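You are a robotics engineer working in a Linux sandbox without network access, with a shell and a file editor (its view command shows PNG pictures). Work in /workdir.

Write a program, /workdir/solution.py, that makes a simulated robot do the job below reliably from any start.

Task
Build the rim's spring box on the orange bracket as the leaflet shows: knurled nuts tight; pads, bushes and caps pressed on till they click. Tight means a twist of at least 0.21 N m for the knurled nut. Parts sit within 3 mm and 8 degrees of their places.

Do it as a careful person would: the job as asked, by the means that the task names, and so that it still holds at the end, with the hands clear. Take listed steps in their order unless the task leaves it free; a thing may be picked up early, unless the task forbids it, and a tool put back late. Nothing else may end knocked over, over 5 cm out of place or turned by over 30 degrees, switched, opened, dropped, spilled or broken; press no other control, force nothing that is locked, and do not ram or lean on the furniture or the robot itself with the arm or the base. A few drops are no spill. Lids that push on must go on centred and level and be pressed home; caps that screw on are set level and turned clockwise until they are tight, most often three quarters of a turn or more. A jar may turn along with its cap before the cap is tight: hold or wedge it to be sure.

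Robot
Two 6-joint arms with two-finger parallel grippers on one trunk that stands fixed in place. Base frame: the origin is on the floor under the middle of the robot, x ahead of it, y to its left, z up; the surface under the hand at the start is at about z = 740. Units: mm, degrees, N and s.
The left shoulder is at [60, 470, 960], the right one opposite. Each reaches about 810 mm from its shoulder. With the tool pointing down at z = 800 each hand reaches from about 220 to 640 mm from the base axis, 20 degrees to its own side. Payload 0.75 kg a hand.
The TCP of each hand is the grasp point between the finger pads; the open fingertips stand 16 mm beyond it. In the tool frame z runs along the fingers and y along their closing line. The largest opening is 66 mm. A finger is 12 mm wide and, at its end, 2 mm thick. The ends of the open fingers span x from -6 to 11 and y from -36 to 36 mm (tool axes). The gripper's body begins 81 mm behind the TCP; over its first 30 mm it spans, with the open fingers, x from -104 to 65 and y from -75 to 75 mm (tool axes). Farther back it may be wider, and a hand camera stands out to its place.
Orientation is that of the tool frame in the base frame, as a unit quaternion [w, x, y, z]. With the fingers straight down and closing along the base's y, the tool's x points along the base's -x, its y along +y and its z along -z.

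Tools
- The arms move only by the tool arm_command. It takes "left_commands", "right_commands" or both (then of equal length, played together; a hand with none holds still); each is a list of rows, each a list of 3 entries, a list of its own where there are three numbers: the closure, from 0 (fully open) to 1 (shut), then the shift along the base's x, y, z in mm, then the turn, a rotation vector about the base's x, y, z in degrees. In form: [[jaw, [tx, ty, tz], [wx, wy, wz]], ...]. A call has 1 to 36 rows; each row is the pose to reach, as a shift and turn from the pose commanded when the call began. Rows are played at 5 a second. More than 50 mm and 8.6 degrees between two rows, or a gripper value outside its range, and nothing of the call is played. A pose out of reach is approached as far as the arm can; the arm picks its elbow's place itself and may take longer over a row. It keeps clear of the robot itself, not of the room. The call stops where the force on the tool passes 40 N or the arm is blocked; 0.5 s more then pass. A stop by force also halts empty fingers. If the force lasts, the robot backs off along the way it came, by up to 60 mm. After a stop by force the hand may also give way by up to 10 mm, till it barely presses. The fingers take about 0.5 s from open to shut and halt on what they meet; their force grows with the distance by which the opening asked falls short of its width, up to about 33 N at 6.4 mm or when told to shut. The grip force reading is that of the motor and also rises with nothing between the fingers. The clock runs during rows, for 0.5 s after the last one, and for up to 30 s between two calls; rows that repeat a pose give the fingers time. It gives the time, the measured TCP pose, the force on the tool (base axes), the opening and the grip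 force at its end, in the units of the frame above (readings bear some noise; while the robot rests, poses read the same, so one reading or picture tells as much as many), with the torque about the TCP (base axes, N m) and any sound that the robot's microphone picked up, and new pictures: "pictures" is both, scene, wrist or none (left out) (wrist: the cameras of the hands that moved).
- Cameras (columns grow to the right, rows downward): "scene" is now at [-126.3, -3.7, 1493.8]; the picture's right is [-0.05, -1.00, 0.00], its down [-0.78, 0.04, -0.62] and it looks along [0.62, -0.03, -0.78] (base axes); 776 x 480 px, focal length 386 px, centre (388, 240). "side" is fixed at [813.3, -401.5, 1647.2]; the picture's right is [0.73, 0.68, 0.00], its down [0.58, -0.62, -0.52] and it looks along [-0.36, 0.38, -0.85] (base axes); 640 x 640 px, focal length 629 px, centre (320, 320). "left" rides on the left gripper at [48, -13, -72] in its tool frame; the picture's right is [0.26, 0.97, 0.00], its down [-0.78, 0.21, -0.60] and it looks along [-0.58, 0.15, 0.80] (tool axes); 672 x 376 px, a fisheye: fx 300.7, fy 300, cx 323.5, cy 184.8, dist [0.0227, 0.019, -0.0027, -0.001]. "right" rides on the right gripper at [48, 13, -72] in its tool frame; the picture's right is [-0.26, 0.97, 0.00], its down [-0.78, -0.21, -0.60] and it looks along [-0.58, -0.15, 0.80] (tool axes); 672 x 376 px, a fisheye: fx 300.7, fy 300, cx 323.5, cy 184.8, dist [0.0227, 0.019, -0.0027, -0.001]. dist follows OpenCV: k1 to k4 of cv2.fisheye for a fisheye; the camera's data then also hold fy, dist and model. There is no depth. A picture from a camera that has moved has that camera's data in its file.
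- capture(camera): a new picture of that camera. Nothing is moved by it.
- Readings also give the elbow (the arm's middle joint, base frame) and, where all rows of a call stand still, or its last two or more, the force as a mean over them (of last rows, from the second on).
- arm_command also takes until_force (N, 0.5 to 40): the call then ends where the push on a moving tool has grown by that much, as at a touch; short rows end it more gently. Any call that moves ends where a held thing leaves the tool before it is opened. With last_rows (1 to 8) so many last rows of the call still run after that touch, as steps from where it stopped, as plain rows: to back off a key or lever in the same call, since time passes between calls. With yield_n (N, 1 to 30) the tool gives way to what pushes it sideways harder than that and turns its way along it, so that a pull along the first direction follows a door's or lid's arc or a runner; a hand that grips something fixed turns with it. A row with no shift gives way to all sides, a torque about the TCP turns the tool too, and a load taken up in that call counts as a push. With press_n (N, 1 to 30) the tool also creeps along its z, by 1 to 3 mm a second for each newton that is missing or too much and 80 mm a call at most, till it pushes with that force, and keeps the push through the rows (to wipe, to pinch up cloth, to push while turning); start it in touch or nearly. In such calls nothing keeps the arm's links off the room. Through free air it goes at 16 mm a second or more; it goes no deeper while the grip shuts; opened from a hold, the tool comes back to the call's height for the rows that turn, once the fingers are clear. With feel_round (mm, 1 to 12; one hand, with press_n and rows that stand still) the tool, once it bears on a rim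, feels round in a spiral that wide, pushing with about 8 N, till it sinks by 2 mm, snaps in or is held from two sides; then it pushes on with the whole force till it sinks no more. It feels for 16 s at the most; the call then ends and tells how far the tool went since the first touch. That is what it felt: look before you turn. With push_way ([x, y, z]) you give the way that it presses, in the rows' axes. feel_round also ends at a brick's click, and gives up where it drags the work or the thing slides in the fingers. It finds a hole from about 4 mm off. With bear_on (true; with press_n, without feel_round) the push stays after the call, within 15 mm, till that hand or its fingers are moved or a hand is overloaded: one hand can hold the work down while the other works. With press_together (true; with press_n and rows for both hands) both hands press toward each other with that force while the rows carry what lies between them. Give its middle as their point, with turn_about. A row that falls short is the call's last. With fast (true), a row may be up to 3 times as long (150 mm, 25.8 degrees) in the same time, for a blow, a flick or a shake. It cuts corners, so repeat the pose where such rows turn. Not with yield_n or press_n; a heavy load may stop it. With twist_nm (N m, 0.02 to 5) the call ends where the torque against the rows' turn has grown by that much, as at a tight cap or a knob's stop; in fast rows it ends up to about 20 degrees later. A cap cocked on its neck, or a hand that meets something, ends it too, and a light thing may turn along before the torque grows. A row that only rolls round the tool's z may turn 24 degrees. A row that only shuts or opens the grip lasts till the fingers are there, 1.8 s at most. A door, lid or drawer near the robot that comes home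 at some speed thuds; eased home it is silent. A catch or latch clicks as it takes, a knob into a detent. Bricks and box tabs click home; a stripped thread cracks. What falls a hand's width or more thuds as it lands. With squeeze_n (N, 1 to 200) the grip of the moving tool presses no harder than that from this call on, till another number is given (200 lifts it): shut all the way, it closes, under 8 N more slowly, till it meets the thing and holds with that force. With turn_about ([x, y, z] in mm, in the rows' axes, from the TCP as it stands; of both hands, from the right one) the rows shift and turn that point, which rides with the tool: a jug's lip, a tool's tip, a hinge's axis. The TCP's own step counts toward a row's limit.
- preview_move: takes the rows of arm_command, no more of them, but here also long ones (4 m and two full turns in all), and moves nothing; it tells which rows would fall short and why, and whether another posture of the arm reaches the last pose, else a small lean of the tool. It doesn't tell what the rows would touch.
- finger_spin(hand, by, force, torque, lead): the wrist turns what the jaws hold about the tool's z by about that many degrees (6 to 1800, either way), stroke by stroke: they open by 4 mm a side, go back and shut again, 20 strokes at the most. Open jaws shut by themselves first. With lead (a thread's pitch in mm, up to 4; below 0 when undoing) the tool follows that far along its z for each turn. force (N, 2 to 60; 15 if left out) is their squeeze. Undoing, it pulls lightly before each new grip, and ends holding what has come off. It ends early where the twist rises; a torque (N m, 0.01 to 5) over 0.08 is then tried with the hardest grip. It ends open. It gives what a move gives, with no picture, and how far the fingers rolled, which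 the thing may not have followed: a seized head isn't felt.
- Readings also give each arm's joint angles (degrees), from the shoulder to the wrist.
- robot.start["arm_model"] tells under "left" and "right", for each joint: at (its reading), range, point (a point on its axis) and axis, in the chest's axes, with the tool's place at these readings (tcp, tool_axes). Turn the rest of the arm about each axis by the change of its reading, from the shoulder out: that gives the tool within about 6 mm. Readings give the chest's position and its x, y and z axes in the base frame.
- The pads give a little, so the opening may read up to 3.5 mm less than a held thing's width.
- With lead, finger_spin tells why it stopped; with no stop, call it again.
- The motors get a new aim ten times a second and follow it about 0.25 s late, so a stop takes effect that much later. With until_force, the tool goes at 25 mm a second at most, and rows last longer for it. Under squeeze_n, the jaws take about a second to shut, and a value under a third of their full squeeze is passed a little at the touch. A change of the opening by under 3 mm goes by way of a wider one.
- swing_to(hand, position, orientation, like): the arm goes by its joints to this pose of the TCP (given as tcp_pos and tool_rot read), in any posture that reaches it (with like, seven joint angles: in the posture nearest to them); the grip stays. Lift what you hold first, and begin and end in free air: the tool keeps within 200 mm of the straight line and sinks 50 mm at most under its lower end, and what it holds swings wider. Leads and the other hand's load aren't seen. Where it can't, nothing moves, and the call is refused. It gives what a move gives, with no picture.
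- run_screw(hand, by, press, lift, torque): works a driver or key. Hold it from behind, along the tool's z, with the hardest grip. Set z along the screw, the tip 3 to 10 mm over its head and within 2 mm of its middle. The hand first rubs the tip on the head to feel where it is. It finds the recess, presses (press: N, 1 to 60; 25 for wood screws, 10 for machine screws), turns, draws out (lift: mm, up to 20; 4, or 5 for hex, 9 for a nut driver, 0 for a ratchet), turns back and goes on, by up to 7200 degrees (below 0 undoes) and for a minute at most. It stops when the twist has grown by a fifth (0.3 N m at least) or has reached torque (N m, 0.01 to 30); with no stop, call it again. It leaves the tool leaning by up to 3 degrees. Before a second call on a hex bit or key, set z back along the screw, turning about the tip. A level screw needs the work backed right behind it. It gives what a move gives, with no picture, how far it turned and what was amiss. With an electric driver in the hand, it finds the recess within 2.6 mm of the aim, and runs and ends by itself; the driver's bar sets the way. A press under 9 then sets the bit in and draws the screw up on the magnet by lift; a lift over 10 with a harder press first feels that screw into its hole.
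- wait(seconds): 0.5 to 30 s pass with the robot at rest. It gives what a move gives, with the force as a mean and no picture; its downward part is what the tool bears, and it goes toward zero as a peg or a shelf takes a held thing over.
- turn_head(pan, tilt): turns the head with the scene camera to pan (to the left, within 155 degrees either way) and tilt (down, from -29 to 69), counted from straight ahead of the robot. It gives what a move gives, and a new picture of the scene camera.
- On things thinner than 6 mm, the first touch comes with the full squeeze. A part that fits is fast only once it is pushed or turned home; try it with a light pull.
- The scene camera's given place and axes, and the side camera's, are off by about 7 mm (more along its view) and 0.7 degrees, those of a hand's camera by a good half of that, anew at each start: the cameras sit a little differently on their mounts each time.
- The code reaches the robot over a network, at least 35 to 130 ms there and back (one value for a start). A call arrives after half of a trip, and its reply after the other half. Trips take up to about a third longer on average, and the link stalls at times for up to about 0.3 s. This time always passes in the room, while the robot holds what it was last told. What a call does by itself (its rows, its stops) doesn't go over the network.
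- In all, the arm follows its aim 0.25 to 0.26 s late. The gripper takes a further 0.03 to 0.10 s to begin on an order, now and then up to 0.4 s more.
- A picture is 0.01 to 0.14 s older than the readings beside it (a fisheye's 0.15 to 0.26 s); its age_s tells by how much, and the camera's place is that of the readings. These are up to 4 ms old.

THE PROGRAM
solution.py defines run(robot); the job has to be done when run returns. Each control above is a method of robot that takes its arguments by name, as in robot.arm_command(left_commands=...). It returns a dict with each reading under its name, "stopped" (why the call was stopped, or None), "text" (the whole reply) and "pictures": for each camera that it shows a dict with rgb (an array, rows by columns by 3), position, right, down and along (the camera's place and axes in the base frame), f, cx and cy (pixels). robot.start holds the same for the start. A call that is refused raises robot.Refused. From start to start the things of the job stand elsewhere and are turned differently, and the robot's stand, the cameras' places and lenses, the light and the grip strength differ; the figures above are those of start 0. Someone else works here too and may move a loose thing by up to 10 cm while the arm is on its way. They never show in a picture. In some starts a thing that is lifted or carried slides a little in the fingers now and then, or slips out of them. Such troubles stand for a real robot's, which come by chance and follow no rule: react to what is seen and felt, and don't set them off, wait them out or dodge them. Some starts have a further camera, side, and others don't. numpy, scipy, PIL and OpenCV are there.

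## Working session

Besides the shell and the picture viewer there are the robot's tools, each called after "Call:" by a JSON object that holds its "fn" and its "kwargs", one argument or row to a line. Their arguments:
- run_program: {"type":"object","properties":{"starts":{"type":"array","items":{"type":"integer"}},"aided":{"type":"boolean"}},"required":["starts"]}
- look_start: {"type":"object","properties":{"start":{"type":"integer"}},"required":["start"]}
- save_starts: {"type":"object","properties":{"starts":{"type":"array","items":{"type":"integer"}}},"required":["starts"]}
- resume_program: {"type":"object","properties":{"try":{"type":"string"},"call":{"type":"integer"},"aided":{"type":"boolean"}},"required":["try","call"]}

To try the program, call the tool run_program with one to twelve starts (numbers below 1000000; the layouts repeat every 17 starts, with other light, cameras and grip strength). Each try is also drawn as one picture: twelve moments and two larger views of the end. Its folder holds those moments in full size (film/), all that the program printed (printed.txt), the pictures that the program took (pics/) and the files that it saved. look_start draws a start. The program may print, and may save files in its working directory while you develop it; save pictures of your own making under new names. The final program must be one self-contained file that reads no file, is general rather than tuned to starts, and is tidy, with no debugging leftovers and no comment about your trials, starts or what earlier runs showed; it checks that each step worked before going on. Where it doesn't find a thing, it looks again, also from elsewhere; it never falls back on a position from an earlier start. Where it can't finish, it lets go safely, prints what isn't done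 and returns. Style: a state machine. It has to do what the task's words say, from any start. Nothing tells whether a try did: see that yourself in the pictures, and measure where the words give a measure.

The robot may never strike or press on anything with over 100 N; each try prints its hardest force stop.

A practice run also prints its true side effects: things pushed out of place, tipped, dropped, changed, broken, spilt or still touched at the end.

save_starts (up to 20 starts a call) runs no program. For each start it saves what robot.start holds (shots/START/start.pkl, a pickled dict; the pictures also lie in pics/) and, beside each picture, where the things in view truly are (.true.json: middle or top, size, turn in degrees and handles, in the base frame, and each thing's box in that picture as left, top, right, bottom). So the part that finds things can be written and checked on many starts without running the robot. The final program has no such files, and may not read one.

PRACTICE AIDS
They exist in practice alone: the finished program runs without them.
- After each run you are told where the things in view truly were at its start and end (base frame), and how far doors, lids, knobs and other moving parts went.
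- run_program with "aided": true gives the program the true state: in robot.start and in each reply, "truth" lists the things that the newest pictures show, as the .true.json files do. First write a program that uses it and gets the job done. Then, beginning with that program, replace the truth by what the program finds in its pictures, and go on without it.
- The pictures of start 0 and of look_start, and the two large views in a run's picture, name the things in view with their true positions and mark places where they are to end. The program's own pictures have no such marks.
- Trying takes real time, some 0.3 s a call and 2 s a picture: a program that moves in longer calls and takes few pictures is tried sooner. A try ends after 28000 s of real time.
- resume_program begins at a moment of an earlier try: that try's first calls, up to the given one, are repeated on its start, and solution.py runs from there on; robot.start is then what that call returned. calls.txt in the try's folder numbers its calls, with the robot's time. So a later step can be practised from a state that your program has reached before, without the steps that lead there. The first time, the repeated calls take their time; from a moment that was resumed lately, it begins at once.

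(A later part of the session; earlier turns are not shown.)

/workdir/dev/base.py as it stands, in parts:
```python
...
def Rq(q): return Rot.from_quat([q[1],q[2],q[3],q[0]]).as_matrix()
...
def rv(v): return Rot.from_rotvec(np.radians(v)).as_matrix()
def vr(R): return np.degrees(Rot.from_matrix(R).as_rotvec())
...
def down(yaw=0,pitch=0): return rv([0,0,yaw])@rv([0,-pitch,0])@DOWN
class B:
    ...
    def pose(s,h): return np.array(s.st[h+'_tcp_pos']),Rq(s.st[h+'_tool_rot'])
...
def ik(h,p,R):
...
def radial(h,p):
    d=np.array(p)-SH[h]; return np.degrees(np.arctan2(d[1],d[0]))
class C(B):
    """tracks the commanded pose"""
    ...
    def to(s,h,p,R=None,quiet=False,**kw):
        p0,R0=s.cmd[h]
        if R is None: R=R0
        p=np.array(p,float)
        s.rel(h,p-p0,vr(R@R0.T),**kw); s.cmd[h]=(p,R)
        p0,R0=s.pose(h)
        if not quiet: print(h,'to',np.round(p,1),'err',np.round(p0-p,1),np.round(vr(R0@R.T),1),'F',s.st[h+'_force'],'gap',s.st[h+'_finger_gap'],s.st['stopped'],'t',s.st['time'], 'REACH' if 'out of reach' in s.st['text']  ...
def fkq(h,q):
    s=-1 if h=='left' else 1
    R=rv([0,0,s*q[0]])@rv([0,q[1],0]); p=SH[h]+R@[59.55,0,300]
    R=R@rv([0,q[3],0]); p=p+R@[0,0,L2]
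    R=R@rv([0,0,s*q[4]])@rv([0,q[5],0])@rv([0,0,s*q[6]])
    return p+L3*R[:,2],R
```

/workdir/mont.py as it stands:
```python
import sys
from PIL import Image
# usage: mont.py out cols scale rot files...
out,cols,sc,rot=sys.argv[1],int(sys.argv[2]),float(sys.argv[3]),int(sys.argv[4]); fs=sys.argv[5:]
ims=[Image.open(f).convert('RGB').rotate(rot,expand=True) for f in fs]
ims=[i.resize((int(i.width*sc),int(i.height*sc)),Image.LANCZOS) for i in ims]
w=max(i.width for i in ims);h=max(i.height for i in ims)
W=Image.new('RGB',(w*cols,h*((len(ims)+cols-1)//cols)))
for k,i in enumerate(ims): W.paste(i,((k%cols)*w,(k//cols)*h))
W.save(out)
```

```bash
cd /workdir/dev; python3 -c "
from base import *
np.set_printoptions(precision=2,suppress=True,linewidth=200)
L=pickle.load(open('../runs/007_start0/log.pkl','rb'))
I=[0,1,3,4,5,6]
for k,l in enumerate(L[:49]):
    st=l['st']; q=np.array(st['right_joint angles'])
    q2=ik('right',st['right_tcp_pos'],Rq(st['right_tool_rot']))[0]
    if k%2==0 or 6<k<16: print(k,(l['q']-L[0]['q'])[I],(q-l['q'])[I],(q2-q)[I],st['right_force'])
for k,l in list(enumerate(L))[49::4]:
    st=l['st']; q=np.array(st['right_joint angles'])
    print(k,(l['q']-L[49]['q'])[I],(q-l['q'])[I],st['right_force'])
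"; cd ..; R=runs/007_start0; python3 mont.py m.png 2 1.0 0 $R/f_left_0.png $R/f_right_0.png $R/f_left_0.7.png $R/f_right_0.7.png $R/f_left_1.png $R/f_right_1.png
```

```text
0 [0. 0. 0. 0. 0. 0.] [-0.31 -0.54  0.81  1.1   0.03 -0.3 ] [-0.05 -0.12  0.31  0.05 -0.27  0.07] [-5.3, -6.3, -0.7]
2 [ 0.5  -0.5   0.65  0.5   0.5   0.75] [-0.51 -0.04  0.66  1.   -0.17 -0.85] [-0.02 -0.02  0.01 -0.1  -0.11  0.14] [2.3, 3.1, -0.3]
4 [ 1.  -1.   1.3  1.   1.   1.5] [-0.61  0.46  0.91  0.9  -0.27 -0.7 ] [ 0.04 -0.03  0.05 -0.06 -0.12 -0.02] [2.4, 3.8, -1.3]
6 [ 1.5  -1.5   1.95  1.5   1.5   2.25] [-0.71  0.86  0.86  1.1  -0.37 -0.65] [ 0.04 -0.05  0.1   0.01 -0.15  0.03] [6.0, 7.8, -0.7]
7 [ 1.75 -1.75  2.27  1.75  1.75  2.62] [-0.46  1.01  0.63  0.85 -0.02 -0.62] [-0.01  0.01  0.09  0.05 -0.06  0.08] [4.6, 5.2, -2.9]
8 [ 2.  -2.   2.6  2.   2.   3. ] [-0.51  0.86  0.81  0.7  -0.27 -0.9 ] [-0.    0.09 -0.11  0.02  0.06  0.03] [6.9, 9.1, -1.0]
9 [ 1.75 -1.75  2.27  1.75  1.75  2.62] [-0.26  0.61  1.13  0.95  0.18 -0.52] [ 0.02 -0.04  0.04  0.02 -0.16  0.05] [0.0, -0.4, -2.9]
10 [ 1.5  -1.5   1.95  1.5   1.5   2.25] [-0.31  0.36  1.26  1.2   0.13 -0.55] [-0.04  0.05 -0.17  0.04  0.06  0.09] [-1.7, -1.5, -1.3]
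11 [ 1.25 -1.25  1.62  1.25  1.25  1.88] [-0.36  0.11  1.38  1.45  0.18 -0.27] [ 0.05 -0.07  0.06 -0.09 -0.1   0.05] [-1.1, -1.9, -0.9]
12 [ 1.  -1.   1.3  1.   1.   1.5] [-0.21 -0.14  1.51  1.3  -0.07 -0.5 ] [-0.04 -0.04 -0.04  0.02 -0.07 -0.  ] [-3.3, -4.0, -0.9]
13 [ 0.75 -0.75  0.98  0.75  0.75  1.12] [-0.36 -0.39  0.93  1.25  0.18 -0.32] [ 0.04 -0.   -0.07 -0.01 -0.05 -0.03] [-5.1, -6.1, 0.0]
14 [ 0.5  -0.5   0.65  0.5   0.5   0.75] [-0.11 -0.64  0.96  0.9   0.33 -0.45] [-0.03  0.09 -0.16  0.06  0.11 -0.02] [-6.1, -7.2, 0.2]
15 [ 0.25 -0.25  0.33  0.25  0.25  0.38] [-0.26 -0.69  1.08  1.15  0.18 -0.37] [-0.06  0.03 -0.08  0.06 -0.02  0.  ] [-3.8, -3.7, 1.1]
16 [0. 0. 0. 0. 0. 0.] [-0.31 -0.64  1.01  1.3   0.33 -0.3 ] [-0.03 -0.09  0.17 -0.05 -0.1   0.08] [-4.3, -6.2, 0.8]
18 [-0.5   0.5  -0.65 -0.5  -0.5  -0.75] [-0.11 -0.34  0.36  1.    0.73 -0.35] [ 0.   -0.07  0.19  0.07 -0.11  0.07] [-4.7, -6.4, 0.6]
20 [-1.   1.  -1.3 -1.  -1.  -1.5] [-0.31 -0.24  0.31  1.4   0.73 -0.4 ] [ 0.04  0.01 -0.09 -0.01  0.03  0.05] [-3.9, -4.4, 1.0]
22 [-1.5   1.5  -1.95 -1.5  -1.5  -2.25] [-0.31 -0.54  0.76  1.4   0.33 -0.55] [ 0.02 -0.08  0.21 -0.04 -0.18  0.12] [-2.6, -1.6, 1.3]
24 [-2.   2.  -2.6 -2.  -2.  -3. ] [-0.21 -0.54  0.91  1.3   0.33 -0.5 ] [ 0.01 -0.02  0.02 -0.03 -0.04  0.01] [-5.7, -6.6, 0.0]
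26 [-1.5   1.5  -1.95 -1.5  -1.5  -2.25] [-0.61 -0.04  1.36  0.9  -0.37 -0.75] [-0.01 -0.09  0.14  0.08 -0.2  -0.03] [0.2, -0.1, -0.9]
28 [-1.   1.  -1.3 -1.  -1.  -1.5] [-0.51  0.46  0.51  0.8   0.03 -0.6 ] [-0.03 -0.   -0.03  0.06  0.01  0.03] [0.2, 0.4, -0.9]
30 [-0.5   0.5  -0.65 -0.5  -0.5  -0.75] [-0.71  0.86  0.66  1.   -0.27 -1.15] [-0.02  0.1  -0.07  0.05  0.    0.04] [5.8, 6.8, -1.5]
32 [0. 0. 0. 0. 0. 0.] [-0.71  0.96  0.91  1.2  -0.47 -1.  ] [-0.03 -0.13  0.16 -0.07 -0.17  0.02] [6.1, 8.4, -1.8]
34 [ 0.5  -0.5   0.65  0.5   0.5   0.75] [-0.61  0.86  1.06  0.9  -0.57 -0.75] [ 0.   -0.    0.05  0.   -0.04  0.05] [5.7, 7.0, -1.8]
36 [ 1.  -1.   1.3  1.   1.   1.5] [-0.51  0.76  1.21  0.8  -0.57 -0.6 ] [-0.03  0.03 -0.03 -0.    0.01  0.01] [3.6, 4.2, -2.9]
38 [ 1.5  -1.5   1.95  1.5   1.5   2.25] [-0.61  0.96  0.66  1.1  -0.27 -0.95] [-0.04 -0.09  0.26  0.06 -0.18 -0.02] [4.9, 6.9, -2.9]
40 [ 2.  -2.   2.6  2.   2.   3. ] [-0.51  0.76  1.11  0.8  -0.47 -0.7 ] [-0.01 -0.02 -0.03  0.03  0.04  0.04] [4.2, 7.3, -1.3]
42 [ 1.5  -1.5   1.95  1.5   1.5   2.25] [-0.21  0.16  0.76  1.3   0.13 -0.15] [ 0.01  0.07 -0.05 -0.06  0.1   0.01] [0.8, 0.1, -0.2]
44 [ 1.  -1.   1.3  1.   1.   1.5] [-0.21 -0.34  1.01  1.2   0.53 -0.1 ] [ 0.01 -0.    0.06  0.03 -0.07  0.05] [-3.9, -5.1, 0.1]
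46 [ 0.5  -0.5   0.65  0.5   0.5   0.75] [-0.31 -0.44  0.56  1.3   0.33 -0.45] [ 0.02 -0.07  0.17 -0.03 -0.27  0.03] [0.9, 1.5, 1.3]
48 [0. 0. 0. 0. 0. 0.] [-0.21 -0.74  1.11  1.1   0.33 -0.3 ] [ 0.06  0.    0.02 -0.11 -0.05  0.06] [-4.0, -6.1, 0.9]
49 [0. 0. 0. 0. 0. 0.] [-0.46  0.43  0.35  1.1   0.72 -0.9 ] [6.9, 2.8, -2.7]
53 [ 1.  -1.   1.3  1.   1.   1.5] [-0.56  0.53  0.35  0.7   0.32 -0.9 ] [7.9, 2.7, -2.3]
57 [ 2.  -2.   2.6  2.   2.   3. ] [-0.66  0.73  0.15  1.1   0.32 -1.  ] [5.8, 2.9, -2.1]
61 [ 1.  -1.   1.3  1.   1.   1.5] [-0.16 -0.37  0.65  1.    0.72 -0.4 ] [-4.3, -2.2, 0.3]
65 [0. 0. 0. 0. 0. 0.] [-0.16 -0.87  0.75  1.2   0.82 -0.7 ] [-4.0, -2.8, 1.9]
69 [-1.   1.  -1.3 -1.  -1.  -1.5] [-0.26 -0.77  0.85  1.4   0.42 -0.7 ] [-5.1, -2.1, 0.9]
73 [-2.   2.  -2.6 -2.  -2.  -3. ] [-0.16 -0.67  0.65  1.3   0.72 -0.9 ] [-5.3, -2.7, 2.0]
77 [-1.   1.  -1.3 -1.  -1.  -1.5] [-0.76  0.33  0.25  1.3   0.32 -1.4 ] [5.1, 2.2, -2.4]
81 [0. 0. 0. 0. 0. 0.] [-0.56  0.53  0.55  0.9  -0.08 -1.  ] [5.9, 1.4, -2.2]
85 [ 1.  -1.   1.3  1.   1.   1.5] [-0.66  0.63  0.25  1.    0.42 -1.2 ] [6.6, 2.3, -2.9]
89 [ 2.  -2.   2.6  2.   2.   3. ] [-0.56  0.83  0.05  1.    0.32 -0.8 ] [5.3, 1.7, -3.4]
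93 [ 1.  -1.   1.3  1.   1.   1.5] [-0.26 -0.27  0.95  1.3   0.12 -0.8 ] [-2.4, -1.1, -0.4]
97 [0. 0. 0. 0. 0. 0.] [-0.26 -0.87  1.05  1.2   0.42 -0.8 ] [-4.8, -1.6, 2.1]
```

View /workdir/m.png

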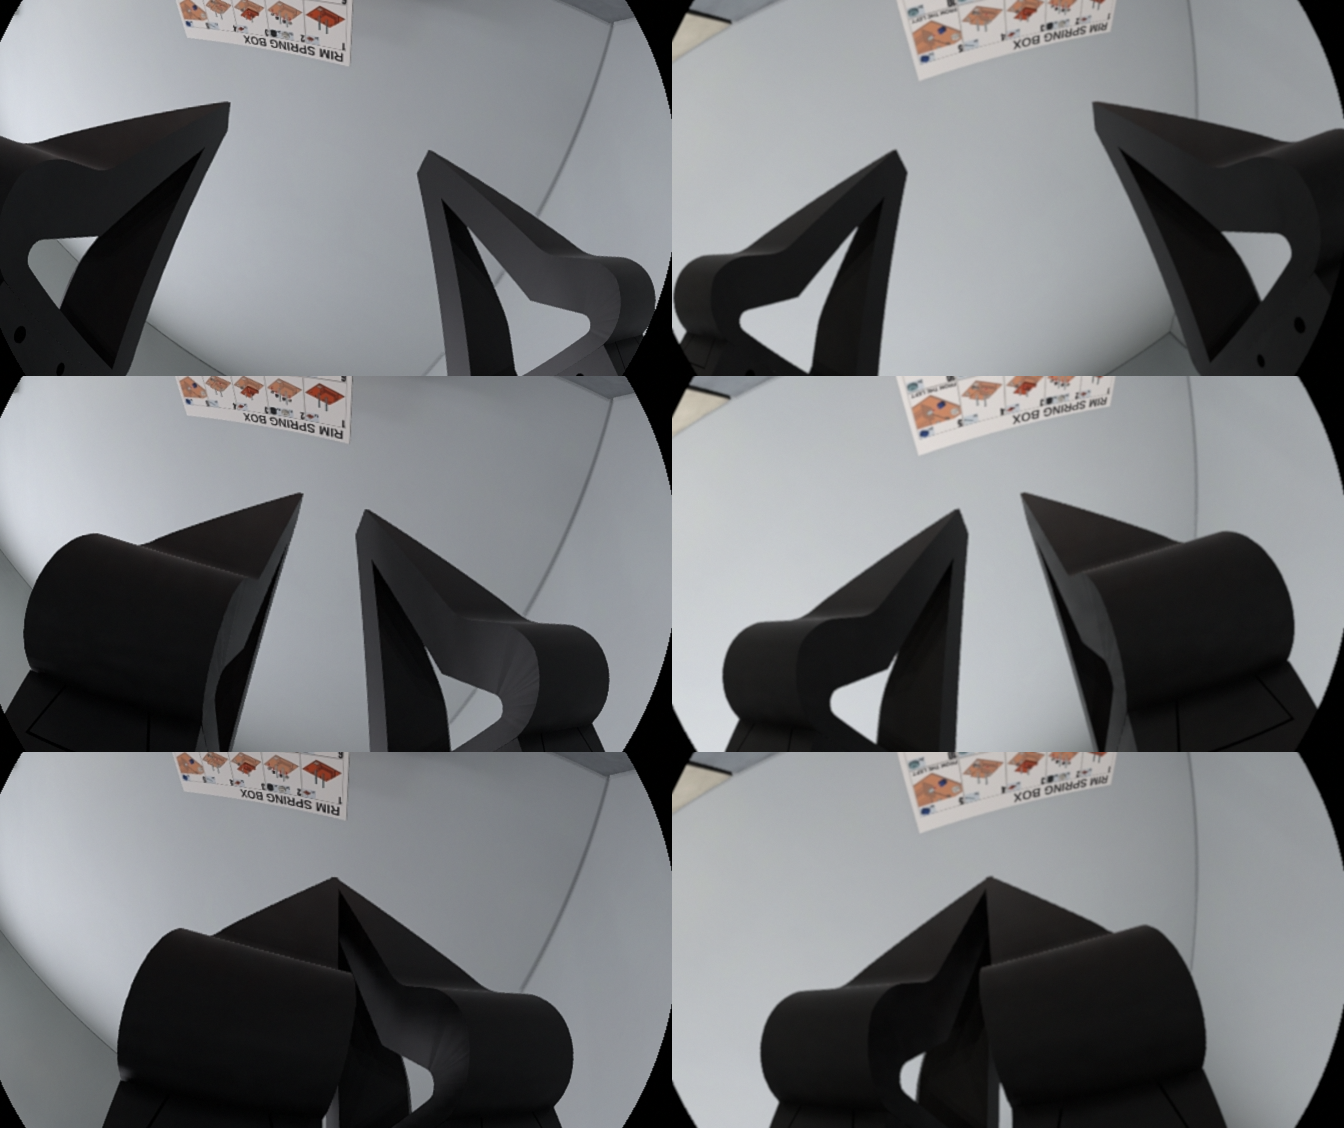

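```bash
cd /workdir; cat > solution.py <<'E'
import sys,os
sys.path.insert(0,'/workdir/dev')
from base import *
np.set_printoptions(precision=2,suppress=True,linewidth=200)
def play(b,h,poses,**kw):
    p0,R0=b.cmd[h]
    rows=[[b.jaw[h],(p-p0).tolist(),vr(R@R0.T).tolist()] for p,R in poses]
    b.st=b.r.arm_command(**{h+'_commands':rows},**kw); b.cmd[h]=poses[-1]
def run(robot):
    b=C(robot); t0=time.time(); rng=np.random.default_rng(0)
    b.to('left',[350,350,1000],down(0),quiet=True)
    h='right'; P=np.array([380,-30,860.]); a=radial(h,P)
    R=down(a,0); b.to(h,P,R,hold=2)
    er=rv([0,0,a])
    D=np.array([1,-2.2,0,1.6,1.5,1.5,1.5])
    prof={'step':[1,1,0],'r3':[1,1,.67,.33,0],'r8':[1,1,.87,.75,.62,.5,.37,.25,.12,0],
      'ease':[1,1,.6,.3,.12,.04,0],
      'dith':[1.2,-1.1,1,-.9,.8,-.7,.6,-.5,.4,-.3,.2,-.1,0],
      'dith2':[1,1,-.8,-.8,.65,.65,-.5,-.5,.4,.4,-.3,-.3,.2,.2,0]}
    for name in list(prof)+['vert']:
        E=[];Q=[]
        for k in range(7):
            p=P+rng.uniform(-3,3,3); q0=ik(h,p,R)[0]
            if name=='vert': poses=[(p+er@[-6,6,25],R)]*2+[(p+er@[-6,6,25]*s,R) for s in (.67,.33,0)]
            else: poses=[fkq(h,q0+s*D) for s in prof[name]]
            play(b,h,poses)
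            pm,Rm=b.pose(h); E.append(er.T@(pm-p)); Q.append((np.array(b.st[h+'_joint angles'])-q0)[[0,1,3,4,5,6]])
        print(name,'mean',np.mean(E,0),'std',np.std(E,0),'q',np.mean(Q,0),np.std(Q,0))
    for k in range(4):
        b.st=robot.wait(seconds=1); print(b.pose(h)[0],b.st[h+'_joint angles'])
    print('real',time.time()-t0,b.st['time'])
E
```

```text
(no output)
```

Call:
{"fn": "run_program", "kwargs": {
  "starts": [0,1]
}}

```text
start 0: the program ran to its end; ended at 121 s after 55 calls; force stops 0; side effects: none; picture: runs/008_start0/film.png
truly, at the start (base frame, mm): rim bracket middle [587.0, 13.0, 794.0], turned -82.0 degrees; rocker plate middle [647.0, 245.0, 754.0], turned -95.0 degrees; hinge pin middle [671.0, -267.0, 770.0], turned 0.0 degrees; spring cup middle [471.0, 290.0, 757.0], turned -117.0 degrees; coil spring middle [574.0, -196.0, 774.0], turned -99.0 degrees; spring keeper middle [559.0, -295.0, 758.0], turned -99.0 degrees; keeper washer middle [521.0, -188.0, 761.0], turned -99.0 degrees; spring cup middle [448.0, 245.0, 757.0], turned -117.0 degrees; coil spring middle [566.0, -245.0, 774.0], turned -29.0 degrees; spring keeper middle [551.0, -344.0, 758.0], turned -99.0 degrees; keeper washer middle [514.0, -238.0, 761.0], turned -99.0 degrees; pin cap middle [670.0, -147.0, 770.0], turned 0.0 degrees; bump pad middle [447.0, 358.0, 760.0], turned -117.0 degrees; mounting bush middle [402.0, 269.0, 759.0], turned -117.0 degrees; knurled nut middle [507.0, -287.0, 758.0], turned -99.0 degrees; thread cap middle [463.0, -230.0, 759.0], turned -99.0 degrees
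truly, at the end (base frame, mm): rim bracket middle [587.0, 13.0, 794.0], turned -82.0 degrees; rocker plate middle [647.0, 245.0, 754.0], turned -95.0 degrees; hinge pin middle [671.0, -267.0, 770.0], turned 0.0 degrees; spring cup middle [471.0, 290.0, 757.0], turned -117.0 degrees; coil spring middle [574.0, -196.0, 774.0], turned -99.0 degrees; spring keeper middle [559.0, -295.0, 758.0], turned -99.0 degrees; keeper washer middle [521.0, -188.0, 761.0], turned -99.0 degrees; spring cup middle [448.0, 245.0, 757.0], turned -117.0 degrees; coil spring middle [566.0, -245.0, 774.0], turned -29.0 degrees; spring keeper middle [551.0, -344.0, 758.0], turned -99.0 degrees; keeper washer middle [514.0, -238.0, 761.0], turned -99.0 degrees; pin cap middle [670.0, -147.0, 770.0], turned 0.0 degrees; bump pad middle [447.0, 358.0, 760.0], turned -117.0 degrees; mounting bush middle [402.0, 269.0, 759.0], turned -117.0 degrees; knurled nut middle [507.0, -287.0, 758.0], turned -99.0 degrees; thread cap middle [463.0, -230.0, 759.0], turned -99.0 degrees
right to [380. -30. 860.] err [-2.1 -3.   2.6] [-0.1  1.2 -0.1] F [-4.3, -5.7, 0.0] gap 66.2 None t 4.2 
step mean [-5.4   1.24  2.01] std [0.87 0.56 0.41] q [-0.27 -0.71  0.95  1.13  0.63 -0.34] [0.07 0.2  0.45 0.07 0.28 0.09]
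r3 mean [-4.44  2.43  2.16] std [0.68 0.54 0.47] q [-0.2  -0.62  0.75  1.3   0.57 -0.46] [0.07 0.11 0.2  0.13 0.22 0.14]
r8 mean [-4.9   2.28  1.74] std [0.45 0.38 0.79] q [-0.18 -0.74  1.1   1.2   0.34 -0.49] [0.05 0.16 0.19 0.12 0.17 0.13]
ease mean [-4.82  2.37  1.57] std [0.78 0.72 0.36] q [-0.19 -0.68  0.96  1.21  0.43 -0.39] [0.04 0.2  0.32 0.12 0.2  0.15]
dith mean [-4.64  0.44 -6.17] std [0.59 0.89 2.28] q [-0.37  0.14  0.97  1.09 -0.07 -0.64] [0.11 0.23 0.16 0.08 0.15 0.17]
dith2 mean [-5.03  1.03 -5.78] std [1.03 0.87 1.68] q [-0.28  0.06  1.03  1.16  0.03 -0.48] [0.12 0.22 0.27 0.14 0.23 0.14]
vert mean [-4.79  1.7   2.13] std [0.36 0.5  1.01] q [-0.25 -0.79  1.08  1.2   0.33 -0.47] [0.05 0.11 0.13 0.   0.15 0.06]
[375.5 -30.1 858.7] [53.9, 44.3, 0.0, 60.1, 1.2, 76.0, -0.3]
[375.6 -30.  858.5] [53.9, 44.3, 0.0, 60.1, 1.2, 76.0, -0.3]
[375.7 -30.  858.4] [53.9, 44.4, 0.0, 60.1, 1.1, 76.0, -0.3]
[375.6 -30.1 858.1] [53.9, 44.4, 0.0, 60.1, 1.1, 76.0, -0.3]
real 93.76568579673767 121.1

start 1: the program ran to its end; ended at 120 s after 55 calls; force stops 0; side effects: none; picture: runs/008_start1/film.png
truly, at the start (base frame, mm): rim bracket middle [576.0, 32.0, 794.0], turned -97.0 degrees; rocker plate middle [664.0, 211.0, 754.0], turned -83.0 degrees; hinge pin middle [658.0, -282.0, 770.0], turned -22.0 degrees; spring cup middle [486.0, 287.0, 757.0], turned -106.0 degrees; coil spring middle [545.0, -131.0, 774.0], turned -93.0 degrees; spring keeper middle [540.0, -231.0, 758.0], turned -93.0 degrees; keeper washer middle [492.0, -128.0, 761.0], turned -93.0 degrees; spring cup middle [472.0, 239.0, 757.0], turned -106.0 degrees; coil spring middle [542.0, -181.0, 774.0], turned -23.0 degrees; spring keeper middle [537.0, -281.0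, 758.0], turned -93.0 degrees; keeper washer middle [489.0, -178.0, 761.0], turned -93.0 degrees; pin cap middle [703.0, -171.0, 770.0], turned -22.0 degrees; bump pad middle [450.0, 349.0, 760.0], turned -106.0 degrees; mounting bush middle [422.0, 253.0, 759.0], turned -106.0 degrees; knurled nut middle [487.0, -228.0, 758.0], turned -93.0 degrees; thread cap middle [437.0, -176.0, 759.0], turned -93.0 degrees
truly, at the end (base frame, mm): rim bracket middle [576.0, 32.0, 794.0], turned -97.0 degrees; rocker plate middle [664.0, 211.0, 754.0], turned -83.0 degrees; hinge pin middle [658.0, -282.0, 770.0], turned -22.0 degrees; spring cup middle [486.0, 287.0, 757.0], turned -106.0 degrees; coil spring middle [545.0, -131.0, 774.0], turned -93.0 degrees; spring keeper middle [540.0, -231.0, 758.0], turned -93.0 degrees; keeper washer middle [492.0, -128.0, 761.0], turned -93.0 degrees; spring cup middle [472.0, 239.0, 757.0], turned -106.0 degrees; coil spring middle [542.0, -181.0, 774.0], turned -23.0 degrees; spring keeper middle [537.0, -281.0, 758.0], turned -93.0 degrees; keeper washer middle [489.0, -178.0, 761.0], turned -93.0 degrees; pin cap middle [703.0, -171.0, 770.0], turned -22.0 degrees; bump pad middle [450.0, 349.0, 760.0], turned -106.0 degrees; mounting bush middle [422.0, 253.0, 759.0], turned -106.0 degrees; knurled nut middle [487.0, -228.0, 758.0], turned -93.0 degrees; thread cap middle [437.0, -176.0, 759.0], turned -93.0 degrees
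right to [380. -30. 860.] err [-1.2 -5.9  0.4] [-0.   1.  -0.6] F [-5.1, -5.6, 1.5] gap 66.1 None t 3.6 
step mean [-5.89  0.6   1.56] std [0.54 0.58 0.53] q [-0.35 -0.81  1.25  1.2   0.4  -0.44] [0.09 0.14 0.33 0.11 0.29 0.14]
r3 mean [-5.38  1.2   1.72] std [0.43 0.55 0.33] q [-0.3  -0.71  1.01  1.21  0.58 -0.5 ] [0.08 0.11 0.14 0.1  0.09 0.18]
r8 mean [-4.35  1.76  2.08] std [0.51 0.26 0.46] q [-0.21 -0.71  0.91  1.06  0.38 -0.48] [0.03 0.1  0.14 0.1  0.18 0.17]
ease mean [-5.21  1.93  1.63] std [0.27 0.46 0.39] q [-0.24 -0.71  1.02  1.23  0.48 -0.41] [0.07 0.05 0.16 0.1  0.13 0.17]
dith mean [-4.56  0.31 -4.06] std [0.55 0.27 1.71] q [-0.32 -0.07  0.88  1.    0.15 -0.54] [0.05 0.13 0.2  0.05 0.2  0.09]
dith2 mean [-4.88  1.24 -5.36] std [0.42 0.88 1.31] q [-0.24  0.1   0.89  1.04  0.16 -0.45] [0.07 0.17 0.16 0.07 0.1  0.06]
vert mean [-4.66  2.04  2.78] std [0.42 0.45 0.82] q [-0.18 -0.96  1.23  1.07  0.16 -0.4 ] [0.06 0.09 0.08 0.05 0.08 0.05]
[375.6 -29.8 860.3] [54.0, 44.2, 0.0, 60.0, 1.0, 76.1, -0.2]
[375.7 -29.8 860.1] [54.0, 44.2, 0.0, 60.0, 1.0, 76.1, -0.2]
[375.8 -29.7 859.9] [54.0, 44.3, 0.0, 60.0, 1.0, 76.0, -0.2]
[375.9 -29.6 859.5] [54.0, 44.3, 0.0, 60.0, 1.0, 76.0, -0.2]
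real 94.36827182769775 120.0
```

```bash
cd /workdir
cd dev; cat > rough.py <<'E'
from base import *
from scipy.optimize import least_squares
np.set_printoptions(precision=1,suppress=True,linewidth=200)
def proj(p,Pc):
    r=np.hypot(Pc[:,0],Pc[:,1]); th=np.arctan2(r,Pc[:,2]); k=p['dist']
    d=th*(1+k[0]*th**2+k[1]*th**4+k[2]*th**6+k[3]*th**8)/r
    return np.c_[p['cx']+p['f']*d*Pc[:,0],p['cy']+p['fy']*d*Pc[:,1]]
def m(k,x,y): return (671.5-(x-(k%2)*940)/1.4, 375.5-(y-(k//2)*526)/1.4)
obs={7:dict(FL=m(3,1239,881),HL=m(3,1286,904),SLb=m(3,1376,900),SLt=m(3,1368,730),SRb=m(3,1452,859),SRt=m(3,1464,703),PL=m(3,1341,853),PR=m(3,1419,819),HR=m(3,1479,813),LLf=m(3,1391,929),LLn=m(3,1457,993),LLh=m(3,1417,982),LLb=m(3,1453,1040),LRf=m(3,1556,832)),
 8:dict(FL=m(4,293,1438),HL=m(4,354,1471),SLb=m(4,478,1472),SLt=m(4,505,1219),SRb=m(4,569,1434),SRt=m(4,605,1223),PL=m(4,430,1416),PR=m(4,525,1387),HR=m(4,594,1389),LLf=m(4,535,1483),LRh=m(4,734,1435),LRn=m(4,784,1420),NR=m(4,787,1473),RibR=m(4,716,1463),LLh=m(4,574,1563)),
 9:dict(SLb=m(5,1435,1556),SLt=m(5,1487,1246),SRb=m(5,1496,1479),SRt=m(5,1542,1241),PL=m(5,1348,1497),PR=m(5,1429,1432),LRh=m(5,1675,1447),LRn=m(5,1729,1427),RibR=m(5,1665,1477),HR=m(5,1484,1417)),
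 20:dict(FR=m(4,724,1432),HR=m(4,673,1466),SRb=m(4,558,1481),SRt=m(4,527,1242),SLb=m(4,460,1451),SLt=m(4,419,1251),PL=m(4,497,1405),PR=m(4,594,1422),HL=m(4,428,1412),FL=m(4,440,1388),NL=m(4,243,1512),LLhi=m(4,303,1463),RibL=m(4,322,1491)),
 21:dict(FR=m(5,1659,1532),SRb=m(5,1436,1566),SRt=m(5,1375,1303),SLb=m(5,1356,1516),SLt=m(5,1300,1304),PR=m(5,1500,1503),FL=m(5,1379,1437),LLhi=m(5,1187,1510),RibL=m(5,1203,1541))}
names='t hx hy sx sy px py pz lo li lf ln lz ax az rz'.split()
g0=[6,50,72,20,28,52,28,14,56,50,-25,-60,45,-45,32,22]
def pts(g):
    t,hx,hy,sx,sy,px,py,pz,lo,li,lf,ln,lz,ax,az,rz=g
    return dict(FL=(78,92,t),FR=(78,-92,t),NL=(-78,92,t),NR=(-78,-92,t),HL=(hx,hy,t),HR=(hx,-hy,t),SLb=(sx,sy,t),SRb=(sx,-sy,t),SLt=(sx,sy,108),SRt=(sx,-sy,108),PL=(px,py,pz),PR=(px,-py,pz),LLf=(lf,lo,lz),LLn=(ln,lo,lz),LLh=(ax,lo,az),LLhi=(ax,li,az),LLb=(ln,lo,t),LRf=(lf,-li,lz),LRh=(ax,-li,az),LRn=(ln,-li,lz),RibR=(ax,-li,rz),RibL=(ax,li,rz))
pics={k:pickle.load(open(f'../runs/005_start0/c{k}.pkl','rb'))['pic'] for k in obs}
def res(x):
    G=pts(x[:16]);out=[]
    for i,(k,o) in enumerate(obs.items()):
        p=pics[k];e=x[16+6*i:22+6*i]
        W=np.array([G[n] for n in o])@rv([0,0,8]).T+[587,13,740]
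        R=rv(e[3:])@np.c_[p['right'],p['down'],p['along']]
        out.append((proj(p,(W-p['position']-e[:3])@R)-np.array(list(o.values()))).ravel())
    return np.concatenate(out)
s=least_squares(res,np.r_[g0,np.zeros(30)],loss='soft_l1')
print(dict(zip(names,s.x[:16].round(1).tolist())),np.sqrt(np.mean(s.fun**2)))
print(s.x[16:].reshape(-1,6))
E
python3 rough.py
```

```text
{'t': 4.5, 'hx': 44.9, 'hy': 74.3, 'sx': 19.7, 'sy': 27.8, 'px': 57.0, 'py': 29.8, 'pz': 12.7, 'lo': 52.3, 'li': 51.0, 'lf': -32.5, 'ln': -69.9, 'lz': 48.7, 'ax': -50.7, 'az': 33.3, 'rz': 17.0} 0.9862032363360552
[[ -2.4  -7.4  -4.9   3.   -3.1  -2.9]
 [ -2.8  -9.6  -1.8   3.4  -2.4  -3. ]
 [ -2.8 -11.6  -2.1   3.9  -2.1  -2.6]
 [ -4.2   5.9  -1.   -1.8  -0.6  -0.2]
 [ -6.1   4.5  -2.   -1.1  -0.6  -0.6]]
```

```bash
mkdir -p /workdir/src; cd /workdir/src; cat > a_geometry.py <<'E'
import cv2
import numpy as np
from scipy.spatial import ConvexHull
from scipy.spatial.transform import Rotation

# ----------------------------------------------------------------------------
# Frames (4 x 4 matrices, mm and degrees)
# ----------------------------------------------------------------------------

UP = np.array([0.0, 0.0, 1.0])


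def rot(x=0.0, y=0.0, z=0.0):
    """Rotation matrix of a rotation vector."""
    return Rotation.from_rotvec([x, y, z], degrees=True).as_matrix()


def rotvec(R):
    return Rotation.from_matrix(R).as_rotvec(degrees=True)


def frame(p=(0, 0, 0), R=None):
    T = np.eye(4)
    T[:3, 3] = p
    if R is not None:
        T[:3, :3] = R
    return T


def inv(T):
    return frame(-T[:3, :3].T @ T[:3, 3], T[:3, :3].T)


def carry(T, points):
    """Points given in frame T, expressed in its parent."""
    return np.asarray(points, float) @ T[:3, :3].T + T[:3, 3]


def shifted(T, d):
    """T moved along its parent's axes."""
    return frame(T[:3, 3] + d, T[:3, :3])


def twist(v):
    """Frame of a shift v[:3] and a turn v[3:]."""
    return frame(v[:3], rot(*v[3:]))


def untwist(T):
    return np.r_[T[:3, 3], rotvec(T[:3, :3])]


def heading(T):
    return np.degrees(np.arctan2(T[1, 0], T[0, 0]))


def wrap(angle):
    return (angle + 180.0) % 360.0 - 180.0


def unit(v):
    v = np.asarray(v, float)
    return v / np.maximum(np.linalg.norm(v, axis=-1, keepdims=True), 1e-9)


def length(v):
    return float(np.linalg.norm(v))


# ----------------------------------------------------------------------------
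# Solids. outline() gives rows of: point, tangent, outward direction, is-silhouette
# ----------------------------------------------------------------------------

def outline_rows(points, tangent, outward, silhouette):
    n = len(points)
    return np.c_[points, np.broadcast_to(tangent, (n, 3)), np.broadcast_to(outward, (n, 3)),
                 np.broadcast_to(silhouette, n)]


def spaced(size, step):
    """Fractions that divide a length evenly, its ends left out."""
    n = max(1, int(size / step))
    return (np.arange(n) + 0.5) / n


class Hull:
    """Convex solid round some points."""

    def __init__(self, paint, points):
        self.paint = paint
        self.pose = np.eye(4)
        points = np.asarray(points, float)
        hull = ConvexHull(points)
        self.planes = np.unique(hull.equations.round(6), axis=0)
        self.edges = []
        for i, others in enumerate(hull.neighbors):
            for j in others[others > i]:
                n1, n2 = hull.equations[i, :3], hull.equations[j, :3]
                if n1 @ n2 < 0.999:
                    a, b = points[np.intersect1d(hull.simplices[i], hull.simplices[j])]
                    self.edges.append((a, b, n1, n2))

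    def entry(self, eye, rays):
        slope = rays @ self.planes[:, :3].T
        slope[np.abs(slope) < 1e-9] = 1e-9
        t = -(self.planes[:, :3] @ eye + self.planes[:, 3]) / slope
        near = np.where(slope < 0, t, -np.inf).max(1)
        far = np.where(slope > 0, t, np.inf).min(1)
        return np.where((near < far) & (near > 0), near, np.inf)

    def outline(self, eye, step):
        rows = [np.zeros((0, 10))]
        for a, b, n1, n2 in self.edges:
            front1, front2 = n1 @ (eye - a) > 0, n2 @ (eye - a) > 0
            if front1 or front2:
                points = a + np.outer(spaced(length(b - a), step), b - a)
                rows.append(outline_rows(points, unit(b - a), unit(n1 + n2), front1 != front2))
        return np.vstack(rows)


class Round:
    """Cylinder along the z of its pose, from z0 to z1."""

    def __init__(self, paint, radius, z0, z1, pose=None):
        self.paint, self.radius, self.z0, self.z1 = paint, radius, z0, z1
        self.pose = np.eye(4) if pose is None else pose

    def entry(self, eye, rays):
        a = np.maximum((rays[:, :2] ** 2).sum(1), 1e-12)
        b = rays[:, :2] @ eye[:2]
        square = b * b - a * (eye[:2] @ eye[:2] - self.radius ** 2)
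        root = np.sqrt(np.maximum(square, 0))
        slope = np.where(np.abs(rays[:, 2]) < 1e-9, 1e-9, rays[:, 2])
        t0, t1 = (self.z0 - eye[2]) / slope, (self.z1 - eye[2]) / slope
        near = np.maximum((-b - root) / a, np.minimum(t0, t1))
        far = np.minimum((-b + root) / a, np.maximum(t0, t1))
        return np.where((square > 0) & (near < far) & (near > 0), near, np.inf)

    def rim(self, step):
        angle = 2 * np.pi * spaced(max(2 * np.pi * self.radius, 16 * step), step)
        return np.c_[np.cos(angle), np.sin(angle), 0 * angle]

    def outline(self, eye, step):
        radial = self.rim(step)
        side_seen = radial @ eye > self.radius
        rows = []
        for z, way in ((self.z0, -1), (self.z1, 1)):
            face_seen = way * (eye[2] - z) > 0
            ring = outline_rows(radial * self.radius + z * UP, np.cross(UP, radial),
                                unit(radial + way * UP), side_seen != face_seen)
            rows.append(ring[side_seen | face_seen])
        distance = length(eye[:2])
        if distance > self.radius:
            heights = self.z0 + (self.z1 - self.z0) * spaced(self.z1 - self.z0, step)
            for way in (-1, 1):
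                angle = np.arctan2(eye[1], eye[0]) + way * np.arccos(self.radius / distance)
                out = np.array([np.cos(angle), np.sin(angle), 0])
                rows.append(outline_rows(out * self.radius + np.outer(heights, UP), UP, out, True))
        return np.vstack(rows)


class Hole(Round):
    """Mouth of a hole in a face that looks along the z of its pose."""

    def __init__(self, paint, radius, z, pose=None):
        super().__init__(paint, radius, z, z, pose)

    def entry(self, eye, rays):
        return np.full(len(rays), np.inf)

    def outline(self, eye, step):
        radial = self.rim(step)
        rows = outline_rows(radial * self.radius + self.z0 * UP, np.cross(UP, radial), -radial,
                            radial @ eye > self.radius)
        return rows if eye[2] > self.z0 else rows[:0]


def box(paint, xs, ys, zs):
    return Hull(paint, [(x, y, z) for x in xs for y in ys for z in zs])


def placed(solids, T):
    """Copies of solids, moved by T."""
    copies = []
    for solid in solids:
        twin = object.__new__(type(solid))
        twin.__dict__.update(solid.__dict__, pose=T @ solid.pose)
        copies.append(twin)
    return copies


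def first_hit(solids, eye, rays):
    """Distance to the first solid along each ray, and that solid's index."""
    depth = []
    for solid in solids:
        back = inv(solid.pose)
        depth.append(solid.entry(carry(back, eye), rays @ back[:3, :3].T))
    return np.min(depth, 0), np.argmin(depth, 0)
E
cat > b_vision.py <<'E'
from a_geometry import *  #dev

# ----------------------------------------------------------------------------
# Pictures
# ----------------------------------------------------------------------------

def ramp(value, low, high):
    return np.clip((value - low) / (high - low), 0, 1)


def grey_gains(rgb):
    """Channel gains that make the picture's prevailing grey neutral."""
    pixels = rgb[::3, ::3].reshape(-1, 3).astype(float)
    pixels = pixels[(pixels.mean(1) > 70) & (pixels.max(1) < 245)]
    tint = pixels / pixels.mean(1, keepdims=True)
    middle = np.median(tint, 0)
    for width in (0.15, 0.08):
        middle = np.median(tint[np.abs(tint - middle).max(1) < width], 0)
    return 1 / middle


class Picture:
    """A picture with its lens and the camera's pose as the robot tells it."""

    def __init__(self, data, gains):
        self.data = data
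        self.rgb = cv2.GaussianBlur(data['rgb'].astype(np.float32), (0, 0), 0.7) * np.float32(gains)
        self.height, self.width = self.rgb.shape[:2]
        axes = Rotation.from_matrix(np.c_[data['right'], data['down'], data['along']])
        self.told = frame(data['position'], axes.as_matrix())
        self.fisheye = data.get('model') == 'fisheye'
        self.focal = np.array([data['f'], data.get('fy', data['f'])])
        self.centre = np.array([data['cx'], data['cy']]) - 0.5
        self.maps = {}

    def project(self, points):
        """Pixels of points in the camera's frame."""
        points = np.asarray(points, float)
        if not self.fisheye:
            return points[..., :2] / np.maximum(points[..., 2:], 1e-3) * self.focal + self.centre
        aside = np.maximum(np.linalg.norm(points[..., :2], axis=-1, keepdims=True), 1e-9)
        angle = np.minimum(np.arctan2(aside, points[..., 2:]), 1.5)
        bent = angle * np.polyval(np.r_[self.data['dist'][::-1], 1], angle ** 2)
        return points[..., :2] * (bent / aside) * self.focal + self.centre

    def shows(self, pixels, margin=3):
        inside = ((pixels > margin) & (pixels < np.array([self.width, self.height]) - 1 - margin)).all(-1)
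        if self.fisheye:
            inside &= np.linalg.norm(pixels - self.centre, axis=-1) < 1.08 * self.focal[0]
        return inside

    def likeness(self, paint):
        """How much each pixel looks like a paint, from 0 to 1."""
        if paint not in self.maps:
            r, g, b = np.moveaxis(self.rgb, -1, 0)
            total = r + g + b + 20
            self.maps[paint] = np.float32(PAINTS[paint]((r - g) / total, (g - b) / total, total / 3))
        return self.maps[paint]


# Each paint as a function of warmth (red over green), yellowness (green over blue) and brightness.
PAINTS = {
    'orange': lambda w, y, v: ramp(w, 0.13, 0.25) * ramp(y, 0.0, 0.05),
    'red': lambda w, y, v: ramp(w, 0.18, 0.32) * ramp(y, 0.09, 0.04),
    'blue': lambda w, y, v: ramp(y, -0.06, -0.17),
    'wood': lambda w, y, v: ramp(y, 0.04, 0.10) * ramp(w, 0.22, 0.16) * ramp(w, 0.0, 0.04),
    'brass': lambda w, y, v: ramp(y - w, 0.07, 0.14),
    'steel': lambda w, y, v: ramp(w + y, 0.14, 0.03) * ramp(v, 40, 70) * ramp(y, -0.14, -0.07),
    'white': lambda w, y, v: ramp(np.abs(w) + np.abs(y), 0.12, 0.05) * ramp(v, 90, 160),
    'black': lambda w, y, v: ramp(v, 90, 60) * ramp(np.abs(w) + np.abs(y), 0.22, 0.12),
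    'finger': lambda w, y, v: ramp(v, 100, 55),
}


def sample(image, pixels):
    pixels = np.float32(pixels)
    return cv2.remap(image, pixels[..., 0], pixels[..., 1], cv2.INTER_LINEAR,
                     borderMode=cv2.BORDER_REPLICATE)


# ----------------------------------------------------------------------------
# Fitting a model's edges to a picture
# ----------------------------------------------------------------------------

class Edges:
    """The edge points of a model that a camera should see, with what hides them taken out."""

    def __init__(self, picture, solids, pose, hiders=(), step=2.0):
        eye = inv(pose)[:3, 3]
        rows, paints = [], []
        for solid in solids:
            part = solid.outline(carry(inv(solid.pose), eye), step)
            R = solid.pose[:3, :3]
            rows.append(np.c_[carry(solid.pose, part[:, :3]), part[:, 3:6] @ R.T, part[:, 6:9] @ R.T, part[:, 9]])
            paints += [solid.paint] * len(part)
        rows, paints = np.vstack(rows), np.array(paints)
        everything = list(solids) + placed(hiders, inv(pose))
        sight = rows[:, :3] - eye
        distance = np.linalg.norm(sight, axis=1)
        across = unit(np.cross(rows[:, 3:6], sight))
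        across *= np.sign((across * rows[:, 6:9]).sum(1) + 1e-9)[:, None]
        keep = first_hit(everything, eye, unit(sight))[0] > distance - 0.8
        keep &= picture.shows(picture.project(carry(pose, rows[:, :3])))
        depth, index = first_hit(everything, eye, unit(unit(sight) + 0.008 * across))
        behind = np.where(np.isfinite(depth), np.array([s.paint for s in everything])[index], '')
        keep &= behind != 'finger'
        self.points, self.tangents, self.across = rows[keep, :3], rows[keep, 3:6], across[keep]
        self.paints = paints[keep]
        self.bold = (behind != paints)[keep] & (rows[keep, 9] > 0)

    def in_picture(self, picture, pose):
        """Pixel of each point, and the outward normal there."""
        pixels = picture.project(carry(pose, self.points))
        along = unit(picture.project(carry(pose, self.points + 0.1 * self.tangents)) - pixels)
        normals = np.c_[-along[:, 1], along[:, 0]]
        outward = picture.project(carry(pose, self.points + 0.1 * self.across)) - pixels
        return pixels, normals * np.sign((normals * outward).sum(1) + 1e-12)[:, None]

    def paint_along(self, picture, pixels):
        values = np.zeros(pixels.shape[:-1], np.float32)
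        for paint in set(self.paints):
            mine = self.paints == paint
            values[mine] = sample(picture.likeness(paint), pixels[mine])
        return values

    def match(self, picture, pose, reach):
        """Look across each point for the picture's edge: its pixel, the normal and a weight."""
        pixels, normals = self.in_picture(picture, pose)
        offsets = np.arange(-reach - 2, reach + 3)
        line = pixels[:, None] + offsets[:, None] * normals[:, None]
        aside = np.c_[normals[:, 1], -normals[:, 0]][:, None]
        colour = sum(sample(picture.rgb, line + k * aside) for k in (-1, 0, 1)) / 3
        paint = self.paint_along(picture, line)
        slope = np.linalg.norm(colour[:, 2:] - colour[:, :-2], axis=2)
        before, here, after = slope[:, :-2], slope[:, 1:-1], slope[:, 2:]
        inner, outer = paint[:, :-4], paint[:, 4:]
        fitting = np.where(self.bold[:, None], np.maximum(inner - outer, 0) + 0.12 * inner,
                           0.4 * np.minimum(inner, outer) * (reach <= 4))
        score = fitting * here / (here + 25) * ((here >= before) & (here > after) & (here > 5))
        score *= picture.shows(line[:, 2:-2], 1)
        best = np.argmax(score * np.exp(-0.5 * (offsets[2:-2] / reach) ** 2), 1)
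        pick = np.arange(len(best)), best
        bend = np.minimum(before[pick] - 2 * here[pick] + after[pick], -1e-3)
        found = offsets[2:-2][best] + np.clip(0.5 * (before[pick] - after[pick]) / bend, -0.5, 0.5)
        return pixels + found[:, None] * normals, normals, score[pick]


class Fit:
    """Pose of a model in the camera's frame, refined from a guess on the picture's edges.

    slack is the guess's uncertainty along and about the model's own axes. share tells how
    much of the outline was found again, and spread how uncertain the result still is.
    """

    def __init__(self, picture, solids, guess, slack, hiders=(), reaches=(12, 7, 4, 3), step=2.0):
        self.pose, self.share, self.count = guess, 0.0, 0
        slack = np.maximum(np.asarray(slack, float), 1e-3)
        self.spread = slack
        state = np.zeros(6)
        for reach in reaches:
            edges = Edges(picture, solids, self.pose, hiders, step)
            if edges.bold.sum() < 8:
                self.share = 0.0
                return
            targets, normals, weights = edges.match(picture, self.pose, reach)

            def misses(v):
                return ((picture.project(carry(guess @ twist(v), edges.points)) - targets) * normals).sum(1)

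            for width in (reach, reach / 2, reach / 3, reach / 4):
                miss = misses(state)
                slopes = np.transpose([(misses(state + 0.01 * e) - miss) / 0.01 for e in np.eye(6)])
                trust = 0.5 * weights / (1 + (miss / max(width, 0.7)) ** 2) ** 2
                normal = slopes.T @ (trust[:, None] * slopes) + np.diag(slack ** -2)
                state -= np.linalg.solve(normal, slopes.T @ (trust * miss) + state / slack ** 2)
            self.pose = guess @ twist(state)
        agreed = (np.abs(misses(state)) < 1.5) & (weights > 0.04)
        self.count = int((agreed & edges.bold).sum())
        self.share = self.count / edges.bold.sum()
        self.spread = np.sqrt(np.diag(np.linalg.inv(normal)))


def best_guess(picture, solids, guess, moves, hiders=(), step=4.0, gap=3.0):
    """Of some moves of a model (in its own frame), the one whose outline best parts paint from ground."""
    edges = Edges(picture, solids, guess, hiders, step)
    if edges.bold.sum() < 8:
        return guess, 0.0
    _, normals = edges.in_picture(picture, guess)
    poses = guess @ np.asarray(moves)
    points = np.einsum('mij,nj->nmi', poses[:, :3, :3], edges.points) + poses[:, :3, 3]
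    pixels = picture.project(points)
    contrast = sum(edges.paint_along(picture, pixels - k * gap * normals[:, None])
                   - edges.paint_along(picture, pixels + k * gap * normals[:, None]) for k in (1, 2)) / 2
    scores = (contrast * picture.shows(pixels))[edges.bold].mean(0)
    return poses[np.argmax(scores)], float(scores.max())
E
cat > ../dev/viz.py <<'E'
import sys; sys.path.insert(0,'/workdir/src')
from b_vision import *
import pickle
from PIL import Image
np.set_printoptions(precision=2,suppress=True,linewidth=200)
def overlay(pic,items,sc=2,match=False):
    im=cv2.resize(pic.data['rgb'],None,fx=sc,fy=sc,interpolation=cv2.INTER_CUBIC)
    for it in items:
        solids,pose=it[:2]; hid=it[2] if len(it)>2 else ()
        e=Edges(pic,solids,pose,hid,1.5)
        if not len(e.points): continue
        px,n=e.in_picture(pic,pose)
        for p,b in zip(px,e.bold):
            q=np.round((p+.5)*sc-.5).astype(int); im[q[1],q[0]:q[0]+1]=(0,255,0) if b else (0,255,255)
            if sc>=2: im[q[1]:q[1]+2,q[0]:q[0]+2]=(0,255,0) if b else (0,255,255)
    return im
def mont(ims,cols,name='/workdir/m.png',flip=True):
    if flip: ims=[i[::-1,::-1] for i in ims]
    h=max(i.shape[0] for i in ims);w=max(i.shape[1] for i in ims)
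    W=np.zeros((h*((len(ims)+cols-1)//cols),w*cols,3),np.uint8)
    for k,i in enumerate(ims): W[(k//cols)*h:(k//cols)*h+i.shape[0],(k%cols)*w:(k%cols)*w+i.shape[1]]=i
    Image.fromarray(W).save(name)
def Tq(st,h):
    q=st[h+'_tool_rot']; return frame(st[h+'_tcp_pos'],Rotation.from_quat([q[1],q[2],q[3],q[0]]).as_matrix())
E
cd ../dev; cat > fing0.py <<'E'
from viz import *
# finger tip corner and edge points in the left camera, triangulated from the known openings
from scipy.optimize import least_squares
ims=[]
for j in (0,.5):
    d=pickle.load(open(f'../runs/007_start0/f_left_{j}.pkl','rb')); print(d['st']['left_finger_gap'])
    im=np.clip((d['pic']['rgb']/255.)**.5*255*1.3,0,255).astype(np.uint8)
    im=cv2.resize(im[80:376,100:672],None,fx=2.5,fy=2.5,interpolation=cv2.INTER_CUBIC)
    ims.append(im)
    p=Picture(d['pic'],np.ones(3)); C=inv(Tq(d['st'],'left'))@p.told; print(C)
    g=d['st']['left_finger_gap']/2
    for P in [(6,g,16),(-6,g,16),(6,-g,16),(-6,-g,16),(0,g,0),(0,-g,0)]:
        q=(p.project(carry(inv(C),P))-[100,80]+.5)*2.5-.5; cv2.circle(im,tuple(int(x) for x in q),3,(255,0,0),-1)
mont(ims,1,flip=False)
E
python3 fing0.py
```

```text
66.2
[[  0.26  -0.78  -0.58  48.25]
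 [  0.97   0.2    0.15 -11.88]
 [ -0.    -0.6    0.8  -73.55]
 [  0.     0.     0.     1.  ]]
33.2
[[  0.26  -0.78  -0.58  48.18]
 [  0.97   0.21   0.15 -12.13]
 [ -0.    -0.6    0.8  -73.11]
 [  0.     0.     0.     1.  ]]
```

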